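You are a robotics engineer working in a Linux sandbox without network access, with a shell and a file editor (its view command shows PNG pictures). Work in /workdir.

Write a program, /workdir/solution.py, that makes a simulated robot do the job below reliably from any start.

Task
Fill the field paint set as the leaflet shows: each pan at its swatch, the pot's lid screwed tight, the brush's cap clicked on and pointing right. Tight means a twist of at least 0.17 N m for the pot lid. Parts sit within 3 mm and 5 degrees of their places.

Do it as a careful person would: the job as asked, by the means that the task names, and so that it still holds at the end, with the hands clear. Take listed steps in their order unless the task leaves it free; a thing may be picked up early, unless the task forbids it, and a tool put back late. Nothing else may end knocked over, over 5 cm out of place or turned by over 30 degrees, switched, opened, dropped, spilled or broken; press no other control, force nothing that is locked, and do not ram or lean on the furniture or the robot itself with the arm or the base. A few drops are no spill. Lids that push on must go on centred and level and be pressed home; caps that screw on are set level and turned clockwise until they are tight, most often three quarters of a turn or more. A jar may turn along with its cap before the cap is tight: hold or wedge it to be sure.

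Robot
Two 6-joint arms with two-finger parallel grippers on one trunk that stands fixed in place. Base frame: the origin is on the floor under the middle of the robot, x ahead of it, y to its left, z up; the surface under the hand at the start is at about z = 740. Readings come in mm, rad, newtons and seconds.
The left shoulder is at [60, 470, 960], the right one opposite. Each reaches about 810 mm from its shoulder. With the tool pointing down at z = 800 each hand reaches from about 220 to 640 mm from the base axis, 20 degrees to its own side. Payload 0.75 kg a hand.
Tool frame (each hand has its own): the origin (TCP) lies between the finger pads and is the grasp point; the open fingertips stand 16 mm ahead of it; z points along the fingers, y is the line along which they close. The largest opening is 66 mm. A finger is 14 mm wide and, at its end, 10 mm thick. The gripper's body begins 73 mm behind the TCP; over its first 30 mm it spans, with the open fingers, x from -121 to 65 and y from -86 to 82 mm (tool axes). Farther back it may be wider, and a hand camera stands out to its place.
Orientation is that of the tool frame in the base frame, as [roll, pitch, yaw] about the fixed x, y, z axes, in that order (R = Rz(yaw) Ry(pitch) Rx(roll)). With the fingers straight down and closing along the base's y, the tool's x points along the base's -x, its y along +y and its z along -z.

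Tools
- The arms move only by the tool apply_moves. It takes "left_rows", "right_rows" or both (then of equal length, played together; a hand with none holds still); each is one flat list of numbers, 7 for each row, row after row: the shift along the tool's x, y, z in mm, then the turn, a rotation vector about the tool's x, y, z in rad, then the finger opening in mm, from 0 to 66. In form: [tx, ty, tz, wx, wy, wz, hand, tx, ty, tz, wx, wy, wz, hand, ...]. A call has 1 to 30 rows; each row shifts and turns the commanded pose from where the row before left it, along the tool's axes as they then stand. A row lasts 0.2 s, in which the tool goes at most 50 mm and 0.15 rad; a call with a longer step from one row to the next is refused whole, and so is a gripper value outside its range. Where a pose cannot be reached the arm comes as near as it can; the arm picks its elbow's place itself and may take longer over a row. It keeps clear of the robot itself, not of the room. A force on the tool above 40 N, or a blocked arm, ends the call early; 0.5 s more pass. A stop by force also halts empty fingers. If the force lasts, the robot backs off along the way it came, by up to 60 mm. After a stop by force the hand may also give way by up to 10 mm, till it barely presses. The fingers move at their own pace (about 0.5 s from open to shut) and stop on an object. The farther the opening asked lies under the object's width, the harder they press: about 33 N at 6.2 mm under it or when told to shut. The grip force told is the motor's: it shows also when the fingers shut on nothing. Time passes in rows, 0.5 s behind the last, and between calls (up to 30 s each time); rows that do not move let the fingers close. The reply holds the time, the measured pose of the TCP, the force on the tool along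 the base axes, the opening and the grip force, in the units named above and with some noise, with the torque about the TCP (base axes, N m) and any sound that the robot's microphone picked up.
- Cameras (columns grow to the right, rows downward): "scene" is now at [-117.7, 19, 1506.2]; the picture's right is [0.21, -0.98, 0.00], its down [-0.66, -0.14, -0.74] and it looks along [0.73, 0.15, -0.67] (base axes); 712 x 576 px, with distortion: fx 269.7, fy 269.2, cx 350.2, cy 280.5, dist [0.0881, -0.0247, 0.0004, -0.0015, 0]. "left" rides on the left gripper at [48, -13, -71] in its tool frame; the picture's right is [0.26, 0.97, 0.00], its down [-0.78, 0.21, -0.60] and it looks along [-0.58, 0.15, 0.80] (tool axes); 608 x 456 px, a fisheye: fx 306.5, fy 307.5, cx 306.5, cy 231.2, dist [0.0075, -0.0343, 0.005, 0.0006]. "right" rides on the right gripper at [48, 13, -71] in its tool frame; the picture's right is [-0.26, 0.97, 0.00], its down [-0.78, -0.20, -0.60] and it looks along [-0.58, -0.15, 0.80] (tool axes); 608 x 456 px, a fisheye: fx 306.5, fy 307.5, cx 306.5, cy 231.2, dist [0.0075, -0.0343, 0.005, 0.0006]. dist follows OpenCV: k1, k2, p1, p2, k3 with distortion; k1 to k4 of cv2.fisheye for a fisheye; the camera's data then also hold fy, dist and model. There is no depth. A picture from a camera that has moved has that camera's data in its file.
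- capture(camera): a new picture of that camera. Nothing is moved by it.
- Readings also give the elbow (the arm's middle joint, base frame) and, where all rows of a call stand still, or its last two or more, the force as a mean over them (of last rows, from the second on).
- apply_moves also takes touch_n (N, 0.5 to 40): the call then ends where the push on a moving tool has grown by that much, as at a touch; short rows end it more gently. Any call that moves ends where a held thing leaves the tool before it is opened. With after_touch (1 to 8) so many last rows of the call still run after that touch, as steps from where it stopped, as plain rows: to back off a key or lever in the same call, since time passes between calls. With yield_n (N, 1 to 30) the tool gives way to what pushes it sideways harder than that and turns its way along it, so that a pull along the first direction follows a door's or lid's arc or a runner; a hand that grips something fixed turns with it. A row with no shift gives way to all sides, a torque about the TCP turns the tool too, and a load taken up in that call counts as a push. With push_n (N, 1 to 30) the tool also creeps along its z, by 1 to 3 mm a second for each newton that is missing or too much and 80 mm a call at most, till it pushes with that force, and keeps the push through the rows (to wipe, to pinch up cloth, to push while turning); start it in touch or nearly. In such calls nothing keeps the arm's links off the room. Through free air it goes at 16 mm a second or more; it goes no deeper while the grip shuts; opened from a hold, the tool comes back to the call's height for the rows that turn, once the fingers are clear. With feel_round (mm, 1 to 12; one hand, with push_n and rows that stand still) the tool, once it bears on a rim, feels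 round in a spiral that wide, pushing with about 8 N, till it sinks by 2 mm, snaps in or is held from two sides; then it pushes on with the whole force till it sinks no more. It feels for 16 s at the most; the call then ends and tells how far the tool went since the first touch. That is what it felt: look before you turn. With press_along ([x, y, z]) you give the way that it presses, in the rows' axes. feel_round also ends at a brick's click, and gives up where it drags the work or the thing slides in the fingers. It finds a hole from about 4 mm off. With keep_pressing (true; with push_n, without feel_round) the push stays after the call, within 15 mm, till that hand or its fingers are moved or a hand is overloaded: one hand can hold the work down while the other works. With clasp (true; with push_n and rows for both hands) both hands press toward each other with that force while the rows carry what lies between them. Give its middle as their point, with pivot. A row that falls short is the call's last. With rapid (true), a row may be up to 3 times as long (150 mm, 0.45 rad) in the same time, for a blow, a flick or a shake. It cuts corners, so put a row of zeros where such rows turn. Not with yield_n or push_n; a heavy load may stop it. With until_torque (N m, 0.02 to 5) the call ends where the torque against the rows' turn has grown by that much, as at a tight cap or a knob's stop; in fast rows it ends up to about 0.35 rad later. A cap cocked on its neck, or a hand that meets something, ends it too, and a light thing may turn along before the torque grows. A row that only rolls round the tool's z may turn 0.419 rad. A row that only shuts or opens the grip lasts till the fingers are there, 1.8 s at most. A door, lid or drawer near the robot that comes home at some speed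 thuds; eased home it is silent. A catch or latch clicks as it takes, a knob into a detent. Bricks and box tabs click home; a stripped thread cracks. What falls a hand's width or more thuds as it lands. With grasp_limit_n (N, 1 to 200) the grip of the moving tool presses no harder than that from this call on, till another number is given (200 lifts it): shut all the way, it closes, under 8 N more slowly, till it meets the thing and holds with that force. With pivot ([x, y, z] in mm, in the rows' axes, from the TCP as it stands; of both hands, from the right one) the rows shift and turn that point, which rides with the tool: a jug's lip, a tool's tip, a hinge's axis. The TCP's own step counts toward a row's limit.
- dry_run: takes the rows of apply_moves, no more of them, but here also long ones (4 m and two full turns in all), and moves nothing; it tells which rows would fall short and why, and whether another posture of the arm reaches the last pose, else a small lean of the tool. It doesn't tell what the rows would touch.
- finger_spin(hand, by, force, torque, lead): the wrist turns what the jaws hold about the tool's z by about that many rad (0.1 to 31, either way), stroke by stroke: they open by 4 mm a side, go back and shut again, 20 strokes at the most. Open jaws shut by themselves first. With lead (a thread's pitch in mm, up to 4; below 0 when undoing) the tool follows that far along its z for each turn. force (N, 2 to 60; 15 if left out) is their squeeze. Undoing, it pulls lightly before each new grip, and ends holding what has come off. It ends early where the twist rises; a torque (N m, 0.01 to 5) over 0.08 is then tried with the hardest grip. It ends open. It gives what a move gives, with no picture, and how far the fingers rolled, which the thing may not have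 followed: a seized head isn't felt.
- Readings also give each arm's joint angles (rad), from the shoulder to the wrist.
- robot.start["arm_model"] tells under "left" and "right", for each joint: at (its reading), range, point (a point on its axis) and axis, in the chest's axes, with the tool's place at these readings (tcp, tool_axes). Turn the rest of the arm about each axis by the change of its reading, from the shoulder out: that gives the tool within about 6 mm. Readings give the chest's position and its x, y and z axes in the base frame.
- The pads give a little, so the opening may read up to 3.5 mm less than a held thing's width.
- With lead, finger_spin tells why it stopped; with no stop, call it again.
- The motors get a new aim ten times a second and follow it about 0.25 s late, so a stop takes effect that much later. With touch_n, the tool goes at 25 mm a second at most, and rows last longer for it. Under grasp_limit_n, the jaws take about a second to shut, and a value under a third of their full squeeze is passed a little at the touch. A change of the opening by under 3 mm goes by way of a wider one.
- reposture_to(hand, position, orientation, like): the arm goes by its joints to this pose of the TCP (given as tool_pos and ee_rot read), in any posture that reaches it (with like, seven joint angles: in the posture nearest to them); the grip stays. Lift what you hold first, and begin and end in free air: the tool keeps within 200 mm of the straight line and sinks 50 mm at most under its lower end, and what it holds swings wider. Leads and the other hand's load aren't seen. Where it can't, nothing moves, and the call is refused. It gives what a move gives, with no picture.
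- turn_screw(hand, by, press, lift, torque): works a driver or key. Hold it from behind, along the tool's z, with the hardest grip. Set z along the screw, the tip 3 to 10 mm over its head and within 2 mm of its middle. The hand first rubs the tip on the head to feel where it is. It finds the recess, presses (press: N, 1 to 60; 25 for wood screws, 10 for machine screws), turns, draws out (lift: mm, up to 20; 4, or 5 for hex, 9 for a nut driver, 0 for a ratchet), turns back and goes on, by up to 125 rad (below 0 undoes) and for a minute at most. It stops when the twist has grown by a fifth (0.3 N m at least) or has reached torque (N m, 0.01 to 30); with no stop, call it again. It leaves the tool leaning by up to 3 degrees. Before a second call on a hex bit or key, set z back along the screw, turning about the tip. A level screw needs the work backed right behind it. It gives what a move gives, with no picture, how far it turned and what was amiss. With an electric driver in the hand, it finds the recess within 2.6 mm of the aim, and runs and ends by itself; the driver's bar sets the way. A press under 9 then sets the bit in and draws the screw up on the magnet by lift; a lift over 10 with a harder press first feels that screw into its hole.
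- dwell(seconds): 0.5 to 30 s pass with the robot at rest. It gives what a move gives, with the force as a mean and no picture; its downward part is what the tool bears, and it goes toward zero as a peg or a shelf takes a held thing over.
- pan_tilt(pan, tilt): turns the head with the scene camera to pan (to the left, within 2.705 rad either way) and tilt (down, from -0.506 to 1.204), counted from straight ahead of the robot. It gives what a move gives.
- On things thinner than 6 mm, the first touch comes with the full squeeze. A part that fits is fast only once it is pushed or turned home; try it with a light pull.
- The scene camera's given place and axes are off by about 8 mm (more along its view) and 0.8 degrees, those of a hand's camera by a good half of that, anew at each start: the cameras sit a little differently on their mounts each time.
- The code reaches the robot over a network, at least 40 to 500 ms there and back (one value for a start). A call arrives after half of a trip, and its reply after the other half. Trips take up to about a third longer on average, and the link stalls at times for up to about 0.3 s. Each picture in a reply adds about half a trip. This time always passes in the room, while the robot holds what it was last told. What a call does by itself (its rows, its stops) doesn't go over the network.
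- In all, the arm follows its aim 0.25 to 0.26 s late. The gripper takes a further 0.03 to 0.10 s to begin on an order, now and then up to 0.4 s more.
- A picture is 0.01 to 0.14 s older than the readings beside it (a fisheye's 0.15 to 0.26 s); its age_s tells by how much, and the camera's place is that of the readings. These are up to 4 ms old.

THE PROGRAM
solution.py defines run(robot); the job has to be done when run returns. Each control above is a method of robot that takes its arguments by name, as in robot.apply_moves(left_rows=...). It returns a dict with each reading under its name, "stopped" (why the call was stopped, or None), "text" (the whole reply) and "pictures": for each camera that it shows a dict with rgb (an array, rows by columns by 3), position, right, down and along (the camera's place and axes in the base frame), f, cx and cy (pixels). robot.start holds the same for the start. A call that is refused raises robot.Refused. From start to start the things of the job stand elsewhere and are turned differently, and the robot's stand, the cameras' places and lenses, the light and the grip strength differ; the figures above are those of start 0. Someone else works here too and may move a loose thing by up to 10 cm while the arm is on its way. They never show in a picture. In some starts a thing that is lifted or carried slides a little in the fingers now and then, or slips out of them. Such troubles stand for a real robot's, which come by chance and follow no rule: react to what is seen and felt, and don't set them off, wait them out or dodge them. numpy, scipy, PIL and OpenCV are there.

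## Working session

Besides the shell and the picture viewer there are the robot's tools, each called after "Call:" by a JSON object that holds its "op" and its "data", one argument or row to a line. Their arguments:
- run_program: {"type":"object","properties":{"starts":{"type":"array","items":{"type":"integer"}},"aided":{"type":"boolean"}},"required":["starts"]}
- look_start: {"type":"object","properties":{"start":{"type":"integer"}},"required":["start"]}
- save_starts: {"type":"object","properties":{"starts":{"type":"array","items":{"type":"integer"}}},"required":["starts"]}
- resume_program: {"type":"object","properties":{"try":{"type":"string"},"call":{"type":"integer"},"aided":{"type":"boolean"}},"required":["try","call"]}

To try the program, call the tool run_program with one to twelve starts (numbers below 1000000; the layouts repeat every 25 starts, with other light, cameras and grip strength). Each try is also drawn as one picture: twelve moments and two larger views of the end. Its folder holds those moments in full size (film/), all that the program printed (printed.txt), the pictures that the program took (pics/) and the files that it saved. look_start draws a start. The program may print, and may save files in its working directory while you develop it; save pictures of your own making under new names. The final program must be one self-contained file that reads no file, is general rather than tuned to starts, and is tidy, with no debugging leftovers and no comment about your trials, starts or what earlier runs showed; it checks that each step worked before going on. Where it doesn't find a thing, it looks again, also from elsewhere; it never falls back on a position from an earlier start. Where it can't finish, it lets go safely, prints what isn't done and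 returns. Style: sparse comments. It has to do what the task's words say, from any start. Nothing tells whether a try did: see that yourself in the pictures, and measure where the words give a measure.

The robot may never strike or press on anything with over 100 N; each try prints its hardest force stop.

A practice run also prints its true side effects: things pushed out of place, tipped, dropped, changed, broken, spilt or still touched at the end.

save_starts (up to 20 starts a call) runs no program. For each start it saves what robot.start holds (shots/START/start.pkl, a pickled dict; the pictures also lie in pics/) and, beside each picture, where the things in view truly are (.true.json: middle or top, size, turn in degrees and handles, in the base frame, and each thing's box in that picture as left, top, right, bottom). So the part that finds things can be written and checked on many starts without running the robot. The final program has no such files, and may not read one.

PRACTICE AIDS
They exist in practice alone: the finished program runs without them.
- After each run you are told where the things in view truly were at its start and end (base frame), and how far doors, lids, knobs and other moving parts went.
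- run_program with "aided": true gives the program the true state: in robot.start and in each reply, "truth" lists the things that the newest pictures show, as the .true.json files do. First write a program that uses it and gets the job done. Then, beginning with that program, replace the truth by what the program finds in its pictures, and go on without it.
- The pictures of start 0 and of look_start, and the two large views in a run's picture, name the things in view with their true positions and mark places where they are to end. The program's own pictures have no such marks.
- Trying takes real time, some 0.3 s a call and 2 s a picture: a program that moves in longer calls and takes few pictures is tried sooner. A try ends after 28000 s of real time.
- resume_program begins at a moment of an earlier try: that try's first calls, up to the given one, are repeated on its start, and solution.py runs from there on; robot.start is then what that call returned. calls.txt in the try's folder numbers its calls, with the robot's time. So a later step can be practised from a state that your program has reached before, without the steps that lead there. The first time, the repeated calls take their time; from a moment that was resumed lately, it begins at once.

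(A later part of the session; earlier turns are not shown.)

```bash
cd /workdir/dev; wc src/*; cat src/g_job.py
```

```text
   97   315  2420 src/a_geometry.py
  201  1251  9962 src/b_view.py
  269  1562 13471 src/c_arm.py
  159  1058  8253 src/d_base.py
  480  2767 21307 src/e_things.py
  161  1137  9480 src/f_scene.py
  636  3365 30906 src/g_job.py
 2003 11455 95799 total


# ---------------------------------------------------------------- the job

SPOTS = grid_of(x=range(240, 661, 30), y=range(-420, 481, 30), z=[MAT_Z + 10])[:, :3]
MIDDLE = np.array([400.0, 0, MAT_Z])
# Swing, lean and roll in degrees, and distance, of the views from which an arm is calibrated.
SURVEY = [(0, 0, 0, 260), (50, 10, 10, 210), (-50, 15, -10, 210), (0, 25, 0, 170), (20, -5, -15, 190)]
INSET = 2.2
TWIST = 0.35
SIDE_GRIP = frame((7, 0, -7), pointing(0, np.pi / 2))
STANDOFF = frame((0, 0, -100))


class Job:
    def __init__(self, robot):
        self.arms = [Arm(robot, side) for side in ('left', 'right')]
        self.scene = Scene(self.arms)
        self.sightings, self.searches = [], -1

    # moving

    def move(self, arm, *poses, **options):
        arm.go(*poses, **options)
        if arm.stopped:
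            raise Trouble(f'the {arm.side} arm was stopped: {arm.stopped}')
        if arm.load and not arm.holding:
            raise Trouble(f'the {arm.load.name} slipped from the hand')

    def way_to(self, arm, goal):
        """Up, across at the least height at which hand and load are clear, and down."""
        start, best = arm.pose, (-np.inf, [])
        for height in max(start[2, 3], goal[2, 3]) + np.arange(0, 121, 15):
            up, over = (raised(pose, height - pose[2, 3]) for pose in (start, goal))
            q = arm.postures(up)[0] if height > start[2, 3] + 1 else arm.q + arm.offset
            if np.isnan(q).any() or not arm.reaches(over):
                continue
            hands = arm.chain.pose(arm.path(q, over, 12))
            points = [hand_points(hands, max(arm.width, arm.opening))]
            if arm.load:
                points.append(np.array([carry(hand @ arm.load.held, arm.load.hull) for hand in hands]))
            clear = min(12, self.scene.clearances(np.hstack(points).reshape(-1, 3)).min())
            if clear > best[0] + 1:
                best = clear, [pose for pose, end in ((up, start), (over, goal)) if pose[2, 3] > end[2, 3] + 4]
            if clear == 12:
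                break
        return best[1] + [goal]

    def travel(self, arm, goal, alone=True):
        if alone:
            self.park(self.other(arm))
        self.move(arm, *self.way_to(arm, goal), pace=24 if arm.load else 36, rest=2)

    def other(self, arm):
        return self.arms[arm is self.arms[0]]

    def park(self, arm):
        if not alike(arm.pose, arm.home, 40, 0.3):
            self.move(arm, *self.way_to(arm, arm.home), rest=0)

    def aim(self, arm, pose, sideways, upward=3.0):
        """Comes down to a pose, and again if it is missed by more than is allowed."""
        for attempt in range(5):
            self.move(arm, *[raised(pose, 6)] * (attempt > 0), pose, pace=8)
            miss = (arm.pose[:3, 3] - pose[:3, 3]) / (1 + 0.1 * attempt)
            say('    aim', arm.pose[:3, 3] - pose[:3, 3], rotvec(arm.pose @ inv(pose)) / DEG)  #dev
            if norm(miss[:2]) < sideways and abs(miss[2]) < upward:
                break

    # looking

    def look(self, arm):
        view = arm.look()
        if arm.load:
            self.see_load(view)
        return view

    def lookouts(self, arms, near, earlier=()):
        """Views of the table, outward from a point, till all of it has been shown."""
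        self.searches += 1
        swing, spots, last = (0, 40 * DEG, -40 * DEG)[self.searches % 3], SPOTS, None
        for view in earlier:
            spots = spots[~view.shows(spots)]
        while len(spots):
            gain = (norm(spots[:, None] - spots, axis=2) < 100).sum(1)
            worth = np.array([np.log(gain) - norm(spots - near, axis=1) / 150 + 0.7 * (arm is last)
                              - np.maximum(0, -spots[:, 1] * arm.outward / 40) for arm in arms])
            which, best = np.unravel_index(worth.argmax(), worth.shape)
            if gain.max() < 5:
                return
            last, spot = arms[which], spots[best]
            spots = spots[norm(spots - spot, axis=1) > 45]
            pose = last.viewpoint(spot, 230, swing)
            if pose is not None:
                self.travel(last, pose)
                view = self.look(last)
                spots = spots[~view.shows(spots)] if len(spots) else spots
                yield view

    def calibrate(self, arm, album):
        """Learns how the arm and its camera truly stand from several views of the base, which go into the album."""
        views = []
        for swing, lean, roll, distance in SURVEY:
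            point = self.scene.base[:3, 3] + (0, 20 * arm.outward, 0)
            pose = arm.viewpoint(point, distance, swing * arm.outward * DEG, lean * DEG, roll * arm.outward * DEG)
            if pose is not None:
                self.travel(arm, pose)
                views.append(arm.look())
        if len(views) < 3:
            return False
        album += views
        arm.find_fingers(views)
        fits = [(view, find_base(view, self.scene.base)) for view in (arm.view(v.picture, v.q, v.width) for v in views)]
        fresh = [(arm, view.q, inv(view.pose) @ fit.pose) for view, fit in fits if fit]
        self.sightings += fresh
        if len(fresh) < 3:
            return False
        calibrate(self.arms, self.sightings)
        say('calib', len(fresh), arm.offset / DEG)  #dev
        self.scene.base = arm.chain.pose(fresh[-1][1] + arm.offset) @ arm.mount @ fresh[-1][2]
        return True

    def set_up(self):
        scene, views = self.scene, []
        for arm in self.arms:
            for _ in range(3):
                if scene.base is None:
                    self.seek_base([arm])
                if self.calibrate(arm, views):
                    break
                scene.base = None
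            else:
                raise Trouble(f'the {arm.side} arm could not be calibrated')
        views = [view.arm.view(view.picture, view.q, view.width) for view in views]
        for view in chain(views, self.lookouts(self.arms, MIDDLE, views)):
            self.notice(view, [thing for thing in scene.things if thing.seen_from > 220])
            say('missing', [t.name for t in scene.things if t.pose is None])  #dev
            if all(thing.pose is not None for thing in scene.things):
                break
        scene.note_furniture()

    def see_base(self, view):
        scene = self.scene
        guess = None if scene.base is None else flat(*scene.base[:2, 3], BASE_Z, yaw_of(scene.base))
        fit = find_base(view, guess, [thing for thing in scene.standing() if thing.placed])
        if fit:
            say('    base', fit.pose[:3, 3], yaw_of(fit.pose) / DEG, tilt_of(fit.pose) / DEG, float(fit.share), fit.support)  #dev
            scene.move_base(fit.pose)
        return fit is not None

    def seek_base(self, arms):
        near = MIDDLE if self.scene.base is None else self.scene.base[:3, 3]
        if not any(self.see_base(view) for view in self.lookouts(arms, near)):
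            raise Trouble('the base was not found')

    def notice(self, view, things):
        """Looks for loose things; a nearer sighting, or one elsewhere, replaces the last."""
        scene = self.scene
        for thing in sorted(things, key=lambda thing: thing is scene.eraser):
            fit = None if thing.placed else thing.find(view, scene.base)
            if fit and not scene.covered(thing, fit.pose):
                if norm(view.eye - fit.pose[:3, 3]) < thing.seen_from or apart(fit.pose, thing.pose) > 25:
                    thing.update(fit.pose, view)

    def spot(self, view, thing):
        """Finds a thing where it was, or else anywhere in the picture."""
        fit = thing.settle(view, thing.pose, self.scene.base, thing.pose[2, 3] - thing.size[2] / 2)
        say('    spot', thing.name, fit.pose[:3, 3], yaw_of(fit.pose) / DEG, tilt_of(fit.pose) / DEG, float(fit.share), float(fit.seen))  #dev
        if thing.accepts(view, fit):
            thing.update(fit.pose, view)
        else:
            thing.lose()
            self.notice(view, [thing])

    def seek(self, thing):
        say('  seek', thing.name)  #dev
        for view in self.lookouts(self.arms, MIDDLE if thing.last_seen is None else thing.last_seen):
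            self.see_base(view)
            self.notice(view, [thing])
            if thing.pose is not None:
                return
        raise Trouble(f'the {thing.name} was not found')

    def see_load(self, view, *guesses):
        """Finds how the hand holds its load, and blanks the load out of the view."""
        thing = view.arm.load
        fit = max((thing.fit_in_hand(view, held) for held in guesses or [thing.held]), key=lambda fit: fit.quality)
        step = inv(view.hand) @ fit.pose @ inv(thing.held)  #dev
        say('    held', step[:3, 3], rotvec(step) / DEG, float(fit.share), float(fit.seen), view.call)  #dev
        note('held', name=thing.name, pose=fit.pose, prior=view.hand @ thing.held)  #dev
        if fit.share < 0.55:
            raise Trouble(f'the {thing.name} was not made out in the hand')
        thing.held = inv(view.hand) @ fit.pose
        view.free = view.without([carry(fit.pose, thing.solid)], 4)

    def sits(self, view, thing):
        """Whether the picture shows the thing in its place."""
        fits = [thing.fit(view, self.scene.base @ shifted(thing.seat, play) @ thing.turned, (1, 1, 1, 0.02, 0.02, 0.04), (6, 4, 3, 2, 2))
                for play in thing.plays]
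        fit = max(fits, key=lambda fit: fit.quality)
        off = inv(self.scene.base @ thing.seat) @ fit.pose @ inv(thing.turned)
        seat = fit.pose  #dev
        say('  sits', thing.name, off[:3, 3], rotvec(off) / DEG, float(fit.share), float(fit.seen), view.call)  #dev
        note('sits', name=thing.name, pose=fit.pose, prior=seat)  #dev
        thing.pose, thing.last_seen = fit.pose, fit.pose[:3, 3]
        thing.placed = fit.share > thing.clarity and fit.seen > 0.4 and thing.fits_in(off)
        return thing.placed

    # handling

    def hover_over(self, thing):
        """Brings a hand over a thing, till a look from there changes nothing in the plan."""
        scene, looked = self.scene, None
        for _ in range(6):
            if thing.pose is None:
                self.seek(thing)
            if thing is scene.cap and not thing.mouth_seen:
                self.find_mouth()
            cost, arm, grip, rest = scene.plan(thing)
            say('  plan', thing.name, arm.side, cost, 'lean', slant(grip) / DEG, 'skew', thing.skew(grip), rest if rest is None else rest[:2, 3])  #dev
            hover = raised(thing.pose @ grip, HOVER)
            if arm is looked and alike(arm.pose, hover, 14, 0.17):
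                return arm, grip, rest
            arm.opening = OPEN
            self.travel(arm, hover)
            view = arm.look()
            if on_base(scene.base, thing.pose):
                self.see_base(view)
            self.spot(view, thing)
            self.notice(view, [other for other in scene.pans if other is not thing])
            looked = None if thing.pose is None else arm
        raise Trouble(f'the {thing.name} was not seen at rest')

    def take(self, arm, thing, grip):
        goal, width = thing.pose @ grip, thing.widths(grip)
        arm.opening = min(OPEN, thing.spans(grip) + PLAY)
        self.move(arm, raised(goal, thing.size[2] - thing.bite + 8), pace=14, rest=0)
        self.move(arm, goal, pace=6, touching=True)
        if arm.pose[2, 3] < goal[2, 3] + 5 and (apart(arm.pose, goal) > 2 or abs(arm.pose[2, 3] - goal[2, 3]) > 1.3):
            self.move(arm, raised(goal, 6), pace=8, rest=0)
            self.aim(arm, goal, 2, 1.3)
        say('    at grip', (inv(goal) @ arm.pose)[:3, 3], arm.pose[2, 3] - goal[2, 3], arm.force)  #dev
        if arm.pose[2, 3] > goal[2, 3] + 3:
            raise Trouble(f'the fingers did not get down beside the {thing.name}')
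        arm.grip(width - 7)
        say('    width', arm.width, float(width))  #dev
        if not width - 4.5 < arm.width < thing.spans(grip) + 2:
            raise Trouble(f'the fingers did not close on the {thing.name}')
        found = inv(arm.pose) @ thing.pose
        arm.load, thing.held, thing.placed = thing, thing.squared(found), False
        self.move(arm, raised(arm.pose, 25), pace=12, rest=2)
        self.see_load(arm.look(), thing.held, *[found] * int(thing.skew(grip) > 0.1))

    def release(self, arm):
        """Opens the fingers a little, lifts them clear and opens them wide."""
        thing, arm.load = arm.load, None
        opening = thing.widths(inv(thing.held)) + thing.let_go
        thing.pose, thing.held = arm.pose @ thing.held, None
        arm.grip(max(opening, arm.width + thing.let_go))
        self.move(arm, raised(arm.pose, thing.size[2] - thing.bite + 8), pace=10, rest=0)
        arm.opening = OPEN
        self.move(arm, raised(arm.pose, 20), rest=2)

    def set_down(self, arm, rest=None):
        thing = arm.load
        grip = inv(thing.held)
        if rest is None or self.scene.taking(arm, thing, rest, grip[None])[0] > 30:
            rest = min((self.scene.stopover(thing, arm, grip[None], np.zeros(1), second) for second in self.arms), key=lambda o: o[0])[2]
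        if rest is None:
            rest = thing.pose
        say('  set down', thing.name, rest[:3, 3], yaw_of(rest) / DEG)  #dev
        self.travel(arm, raised(rest @ grip, HOVER))
        self.move(arm, raised(rest @ grip, 3), pace=10)
        self.move(arm, raised(rest @ grip, -0.5), pace=3, touching=True)
        self.release(arm)
        thing.pose = rest
        self.spot(arm.look(), thing)

    def line_up(self, arm):
        """Brings the load over its place, till a look from there changes nothing. Gives its way in, or None."""
        scene, thing, looked = self.scene, arm.load, False
        for _ in range(5):
            costs, choices = scene.seating(arm, thing, inv(thing.held)[None], from_here=True)
            if costs[0] > HOPELESS / 2:
                break
            thing.turned, way = choices[0]
            hover = self.hand_for(thing, thing.waiting(way))
            if looked and alike(arm.pose, hover, 10, 0.15):
                return way
            self.travel(arm, hover)
            looked = self.see_base(self.look(arm))
            if not looked:
                self.seek_base([arm])
        return None

    def hand_for(self, thing, pose):
        """The hand's pose that gives its load this pose in the base."""
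        return self.scene.base @ pose @ thing.turned @ inv(thing.held)

    def load_pose(self, arm):
        return inv(self.scene.base) @ arm.pose @ arm.load.held @ inv(arm.load.turned)

    def headroom(self, hand, opening):
        """How far the hand's lowest point is above the base's top."""
        return carry(inv(self.scene.base), hand_points(hand[None], opening)[0])[:, 2].min()
< truncated lines 315-337 >
...arm.width)
        self.aim(arm, raised(hand, 3 - lowest), 1.2)
        self.move(arm, raised(hand, 0.5 - lowest), pace=2, touching=True)
        say('    lay', self.load_pose(arm)[:3, 3], rotvec(self.load_pose(arm)) / DEG)  #dev
        self.release(arm)

    def cover(self, arm, way):
        """Sets the lid level on the pot's neck; where it bears on the rim it is drawn to the middle."""
        lid = arm.load
        on_neck = lid.arrival(way)
        self.aim(arm, self.hand_for(lid, raised(on_neck, 7)), 1.0, 2.0)
        shift = np.array([0, 0, 0.5])
        for _ in range(4):
            self.move(arm, self.hand_for(lid, shifted(on_neck, shift)), pace=2, touching=True)
            miss = self.load_pose(arm)[:3, 3] - on_neck[:3, 3]
            say('    cover', miss, arm.force, self.tru(arm, 'pot'))  #dev
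            if miss[2] < 2.3:
                self.release(arm)
                return
            shift[:2] -= 1.5 * unit(miss[:2])
        self.move(arm, raised(arm.pose, 15), pace=10)

    def slide_on(self, arm, way):
        """Lowers the cap's mouth into the groove ahead of the bristles and slides it over them."""
        cap = arm.load
        entry = shifted(cap.seat, (54, 0, 0))
        self.aim(arm, self.hand_for(cap, raised(entry, 8)), 1.2)
        self.move(arm, self.hand_for(cap, raised(entry, -0.5)), pace=3, touching=True)
        say('    entry', self.load_pose(arm)[:3, 3] - entry[:3, 3], arm.force, self.tru(arm, 'brush', 'base'))  #dev
        self.move(arm, self.hand_for(cap, cap.arrival(way)), pace=3, touching=True)
        say('    slid', self.load_pose(arm)[:3, 3] - cap.arrival(way)[:3, 3], arm.force, self.tru(arm, 'brush', 'base'))  #dev
        self.release(arm)

    def tru(self, arm, *names):  #dev
        T = arm.reply.get('truth') or []; T = T['things'] if isinstance(T, dict) else T  #dev
        return ' | '.join(f"{t['name'].split()[-1]} {t['centre']} y{t['yaw']:.0f} t{t['tilt']}" for t in T if any(n in t['name'] for n in names))  #dev

    def inspect(self, arm, thing):
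        """Looks from where the hand is for the base, and for the thing in its place."""
        view = arm.look()
        view.free, free = view.without([carry(thing.pose, thing.solid)], 4), view.free
        found = self.see_base(view)
        view.free = free
        return self.sits(view, thing) and found

    def over_lid(self, arm):
        """Looks at the lid from above with the wrist wound back. Gives the pose that grips it."""
        lid = self.scene.lid

        def grip():
            return arm.wound_back(flat(*lid.pose[:3, 3]) @ lid.grip(0))

        arm.opening = OPEN
        for _ in range(3):
            self.travel(arm, raised(grip(), 30))
            if self.inspect(arm, lid) and apart(arm.pose, grip()) < 10:
                return grip()
        raise Trouble('the lid was not seen on the pot')

    def twist(self, arm, angle, step, torque, **options):
        """Turns the lid clockwise. Tells whether that twist was met."""
        z, q = arm.pose[2, 3], arm.q[5]  #dev
        arm.roll(angle, step, until_torque=torque, **options)
        say('    twist', torque, 'turned', arm.q[5] - q, 'dz', arm.pose[2, 3] - z, arm.force, arm.moment, self.tru(arm, 'pot'), self.heard(arm))  #dev
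        if arm.stopped and 'torque' not in arm.stopped:
            raise Trouble(f'the {arm.side} arm was stopped: {arm.stopped}')
        return bool(arm.stopped)

    def heard(self, arm):  #dev
        return [l for l in arm.text.split('\n') if not l.startswith(('left', 'right', 'time_s', 'chest', 'head', 'truth'))]  #dev

    def run_down(self):
        """Turns the lid down its thread stroke by stroke, pressing the pot lightly into its hollow."""
        scene, lid = self.scene, self.scene.lid
        arm = min(self.arms, key=lambda arm: scene.seating(arm, lid, lid.grip(0)[None])[0][0])
        met = False
        for _ in range(5):
            grip = self.over_lid(arm)
            height = carry(inv(scene.base @ lid.seat), lid.pose[:3, 3])[2]
            say('   height', height)  #dev
            if height < 0.7 + met:
                lid.fast = True
                return
            arm.opening = lid.size[0] + PLAY
            self.move(arm, raised(grip, 12), pace=12, rest=0)
            self.aim(arm, grip, 1.2, 1.3)
            arm.grip(lid.size[0] - 8)
            if not arm.holding:
                raise Trouble('the fingers did not close on the lid')
            arm.roll(0, 1, rest=4, push_n=10, keep_pressing=True)
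            met = self.twist(arm, 2 * WRIST_TURN, 0.2, 0.1, push_n=10)
            self.move(arm, arm.pose, touching=True)
            arm.grip(lid.size[0] + PLAY)
            self.move(arm, raised(arm.pose, 20), pace=10, rest=0)

    def meeting(self, arm, holder):
        """The pose, aslant, in which one hand can hold the pot's side while the other turns the lid."""
        poses = np.array([frame((x, y, z), turn(UP * (aside - 90 * holder.outward) * DEG) @ turn((0, 45 * DEG, 0)))
                          for x, y, z, aside in product((350, 410, 470), range(-80, 81, 40), (830, 860), (-15, 0, 15))])
        costs = sum(self.scene.effort(who, poses @ grip, OPEN)
                    for who, grip in ((holder, SIDE_GRIP), (holder, SIDE_GRIP @ STANDOFF), (arm, arm.load.grip(0))))
        say('  meeting', poses[costs.argmin()][:3, 3], costs.min())  #dev
        return poses[costs.argmin()]

    def tighten(self, arm):
        """The other hand holds the pot's body while this one twists the lid tight."""
        pot, holder = arm.load, self.other(arm)
        meeting = self.meeting(arm, holder)
        starts = np.array([meeting @ flat(0, 0, 0, heading * DEG) @ pot.grip(0) for heading in (120, 90, 60, 30)])
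        self.travel(arm, starts[np.nanargmax(arm.room_to_roll(starts))])
        self.look(arm)
        grip = frame((arm.pose @ pot.held)[:3, 3], meeting[:3, :3]) @ SIDE_GRIP
        holder.opening = OPEN
        self.travel(holder, grip @ STANDOFF, alone=False)
        try:
            self.move(holder, grip @ frame((0, 0, -35)), pace=16, rest=0)
            self.move(holder, grip, pace=8)
            holder.grip(pot.size[0] - 8)
            say('    holder', (inv(grip) @ holder.pose)[:3, 3], holder.width, holder.force, self.tru(holder, 'pot'))  #dev
            if not pot.size[0] - 5.5 < holder.width < pot.size[0] + 1:
                raise Trouble('the fingers did not close on the pot')
            pot.fast = self.twist(arm, 2.2, 0.08, TWIST)
        finally:
            holder.grip(OPEN)
            holder.go(grip @ STANDOFF, pace=16)

    def hold_base(self, arm):
        """Presses the base onto the mat with shut fingers, behind the groove's closed end."""
        scene = self.scene
        holds = np.array([frame((x, GROOVE_Y + 2, 0), pointing(heading, lean))
                          for x, heading, lean in product((-98, -80), np.arange(16) * np.pi / 8, (0, 10 * DEG))])
        crowding = np.exp((hand_points(holds, 0)[..., 0].max(1) + 10) / 8)
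        hold = scene.base @ holds[(scene.effort(arm, raised(scene.base, 12) @ holds, 0) + crowding).argmin()]
        arm.opening = 0.0
        self.travel(arm, raised(hold, 30))
        self.move(arm, raised(hold, 4), pace=8, rest=0)
        self.move(arm, raised(hold, -9), pace=3, touching=True)
        say('    hold', carry(inv(scene.base), arm.pose[:3, 3]), arm.force, self.tru(arm, 'base'))  #dev
        if abs(self.headroom(arm.pose, 0)) > 4:
            raise Trouble('the base could not be held')

    def click_on(self):
        """One hand holds the base while the other pushes the cap along the groove till it clicks."""
        scene, cap = self.scene, self.scene.cap

        def behind(x, z=0.0):
            """Shut fingers behind the cap, when that is x from its place."""
            return scene.base @ cap.seat @ frame((cap.size[0] / 2 + 5 + x, 0, z - 2), pointing(np.pi, 18 * DEG))

        arm = min(self.arms, key=lambda arm: scene.effort(arm, behind(40, 20)[None], 0)[0])
        self.hold_base(self.other(arm))
        arm.opening = OPEN
        self.travel(arm, behind(36, 35), alone=False)
        if not self.inspect(arm, cap):
            raise Trouble('the cap was not seen in the groove')
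        gap = carry(inv(scene.base @ cap.seat), cap.pose[:3, 3])[0]
        arm.opening = 0.0
        self.move(arm, behind(gap + 9, 15), pace=10, rest=0)
        self.aim(arm, behind(gap + 9), 1.5, 1.2)
        for x in np.arange(3, -22, -3):
            self.move(arm, behind(x), pace=3, touching=True)
            say('    push', x, (inv(scene.base) @ arm.pose)[:3, 3] - (inv(scene.base) @ behind(0))[:3, 3], arm.force, self.tru(arm, 'brush', 'base'),  #dev
                [l for l in arm.text.split('\n') if not l.startswith(('left', 'right', 'time_s', 'chest', 'head', 'truth'))])  #dev
            cap.fast = 'click' in arm.text
            if cap.fast or norm(arm.force) > 28:
                break
        self.move(arm, behind(15), behind(20, 30), pace=10, rest=0)
        arm.grip(OPEN)
        self.inspect(arm, cap)
        self.move(self.other(arm), raised(self.other(arm).pose, 30), pace=10)

    def find_mouth(self):
        """Looks at the cap along its length to tell its mouth from its shut end."""
        cap = self.scene.cap
        for _ in range(3):
            if cap.pose is None:
                self.seek(cap)
            options = [(arm, end, arm.facing(cap.pose[:3, 3], distance, pointing(yaw_of(cap.pose) + (end + 1) * np.pi / 2 + aside, 30 * DEG)))
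                       for arm, end, aside, distance in product(self.arms, (-1, 1), (0, -0.3, 0.3), (140, 170))]
            arm, end, pose = min(options, key=lambda option: self.scene.effort(option[0], option[2][None], OPEN)[0])
            arm.opening = OPEN
            self.travel(arm, pose)
            view = arm.look()
            self.spot(view, cap)
            toward = None if cap.pose is None else unit(carry(inv(cap.pose), view.eye))[0]
            if toward is not None and abs(toward) > 0.5:
                if cap.shows_mouth(view, np.sign(toward)) == (toward > 0):
                    cap.pose = cap.pose @ flat(0, 0, 0, np.pi)
                cap.mouth_seen = True
                return
        raise Trouble("the cap's mouth was not made out")

    def bring(self, thing):
        """One go at a thing: it ends in its place, or lies where it is easier to take."""
        scene = self.scene
        arm, grip, rest = self.hover_over(thing)
        self.take(arm, thing, grip)
        if isinstance(thing, ShutPot) and not thing.fast:
            self.tighten(arm)
        put = {scene.lid: self.cover, scene.brush: self.lay, scene.cap: self.slide_on}.get(thing, self.insert)
        for _ in range(3 * (rest is None)):
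            way = self.line_up(arm)
            if way is None:
                break
            put(arm, way)
            if not arm.load:
                self.inspect(arm, thing)
                return
        self.set_down(arm, rest)

    def recover(self):
        """Frees both hands and lifts them clear."""
        for arm in self.arms:
            thing = arm.load
            if thing and arm.holding:
                try:
                    self.move(arm, raised(arm.pose, 20), pace=10)
                    self.set_down(arm)
                except Trouble as trouble:
                    say('  recover', trouble)  #dev
            if arm.load:
                thing.last_seen, arm.load = arm.pose[:3, 3], None
                thing.lose()
            if arm.pose[2, 3] < BASE_Z + 50:
                arm.grip(arm.width + 6)
                arm.go(raised(arm.pose, 35), pace=12)
            arm.opening = OPEN

    def place(self, thing):
        fasten = {self.scene.lid: self.run_down, self.scene.cap: self.click_on}.get(thing)
        for _ in range(8):
            if thing.done:
                break
            say('==', thing.name)  #dev
            try:
                if thing.placed and fasten:
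                    fasten()
                else:
                    self.bring(thing)
            except Trouble as trouble:
                say('  TROUBLE', trouble)  #dev
                thing.trouble = trouble
                self.recover()
        return thing.done

    def fill(self):
        """Puts in, in the leaflet's order, whatever is not yet in."""
        scene = self.scene
        for thing in scene.pans + [scene.eraser, scene.plate]:
            self.place(thing)
        if self.place(scene.pot) and scene.lid in scene.things and self.place(scene.lid):
            scene.shut_pot()
            self.place(scene.pot)
        if self.place(scene.brush):
            self.place(scene.cap)

    def check(self):
        """Looks the set over from several sides; what no view shows in its place counts as out."""
        scene = self.scene
        doubtful = [thing for thing in scene.things if thing.placed]
        for swing, arm in product((0, 45, -45), sorted(self.arms, key=lambda arm: alike(arm.pose, arm.home, 40, 0.3))):
            pose = arm.viewpoint(carry(scene.base, np.mean([thing.seat[:3, 3] for thing in doubtful], 0)), 210, swing * DEG)
            if pose is not None:
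                self.travel(arm, pose)
                view = arm.look()
                if self.see_base(view):
                    doubtful = [thing for thing in doubtful if not self.confirms(view, thing)]
                else:
                    self.seek_base([arm])
            if not doubtful:
                break
        for thing in doubtful:
            thing.placed = False

    def confirms(self, view, thing):
        scene, free, pose = self.scene, view.free, thing.pose
        in_front = [other for other in scene.standing(thing) if other.size[2] > 20 or other is scene.cap and thing is scene.brush]
        view.free = view.without([carry(other.pose, other.solid) for other in in_front if thing.size[2] < 20 and other is not scene.lid])
        sits = self.sits(view, thing)
        view.free, thing.placed, thing.pose = free, True, thing.pose if sits else pose
        return sits

    def withdraw(self):
        self.recover()
        for arm in self.arms:
            try:
                self.park(arm)
            except Trouble as trouble:
                print(trouble)


def run(robot):
    job = Job(robot)
    try:
        job.set_up()
        for _ in range(3):
            job.fill()
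            if any(thing.placed for thing in job.scene.things):
                job.check()
            if all(thing.done for thing in job.scene.things):
                break
    except Trouble as trouble:
        print(trouble)
    job.withdraw()
    undone = [thing for thing in job.scene.things if not thing.done]
    for thing in undone:
        print(f'Not done: the {thing.name} is not {thing.fastening if thing.placed else "in its place"}.', thing.trouble or '')
    if not undone:
        print('The paint set is filled.')
```

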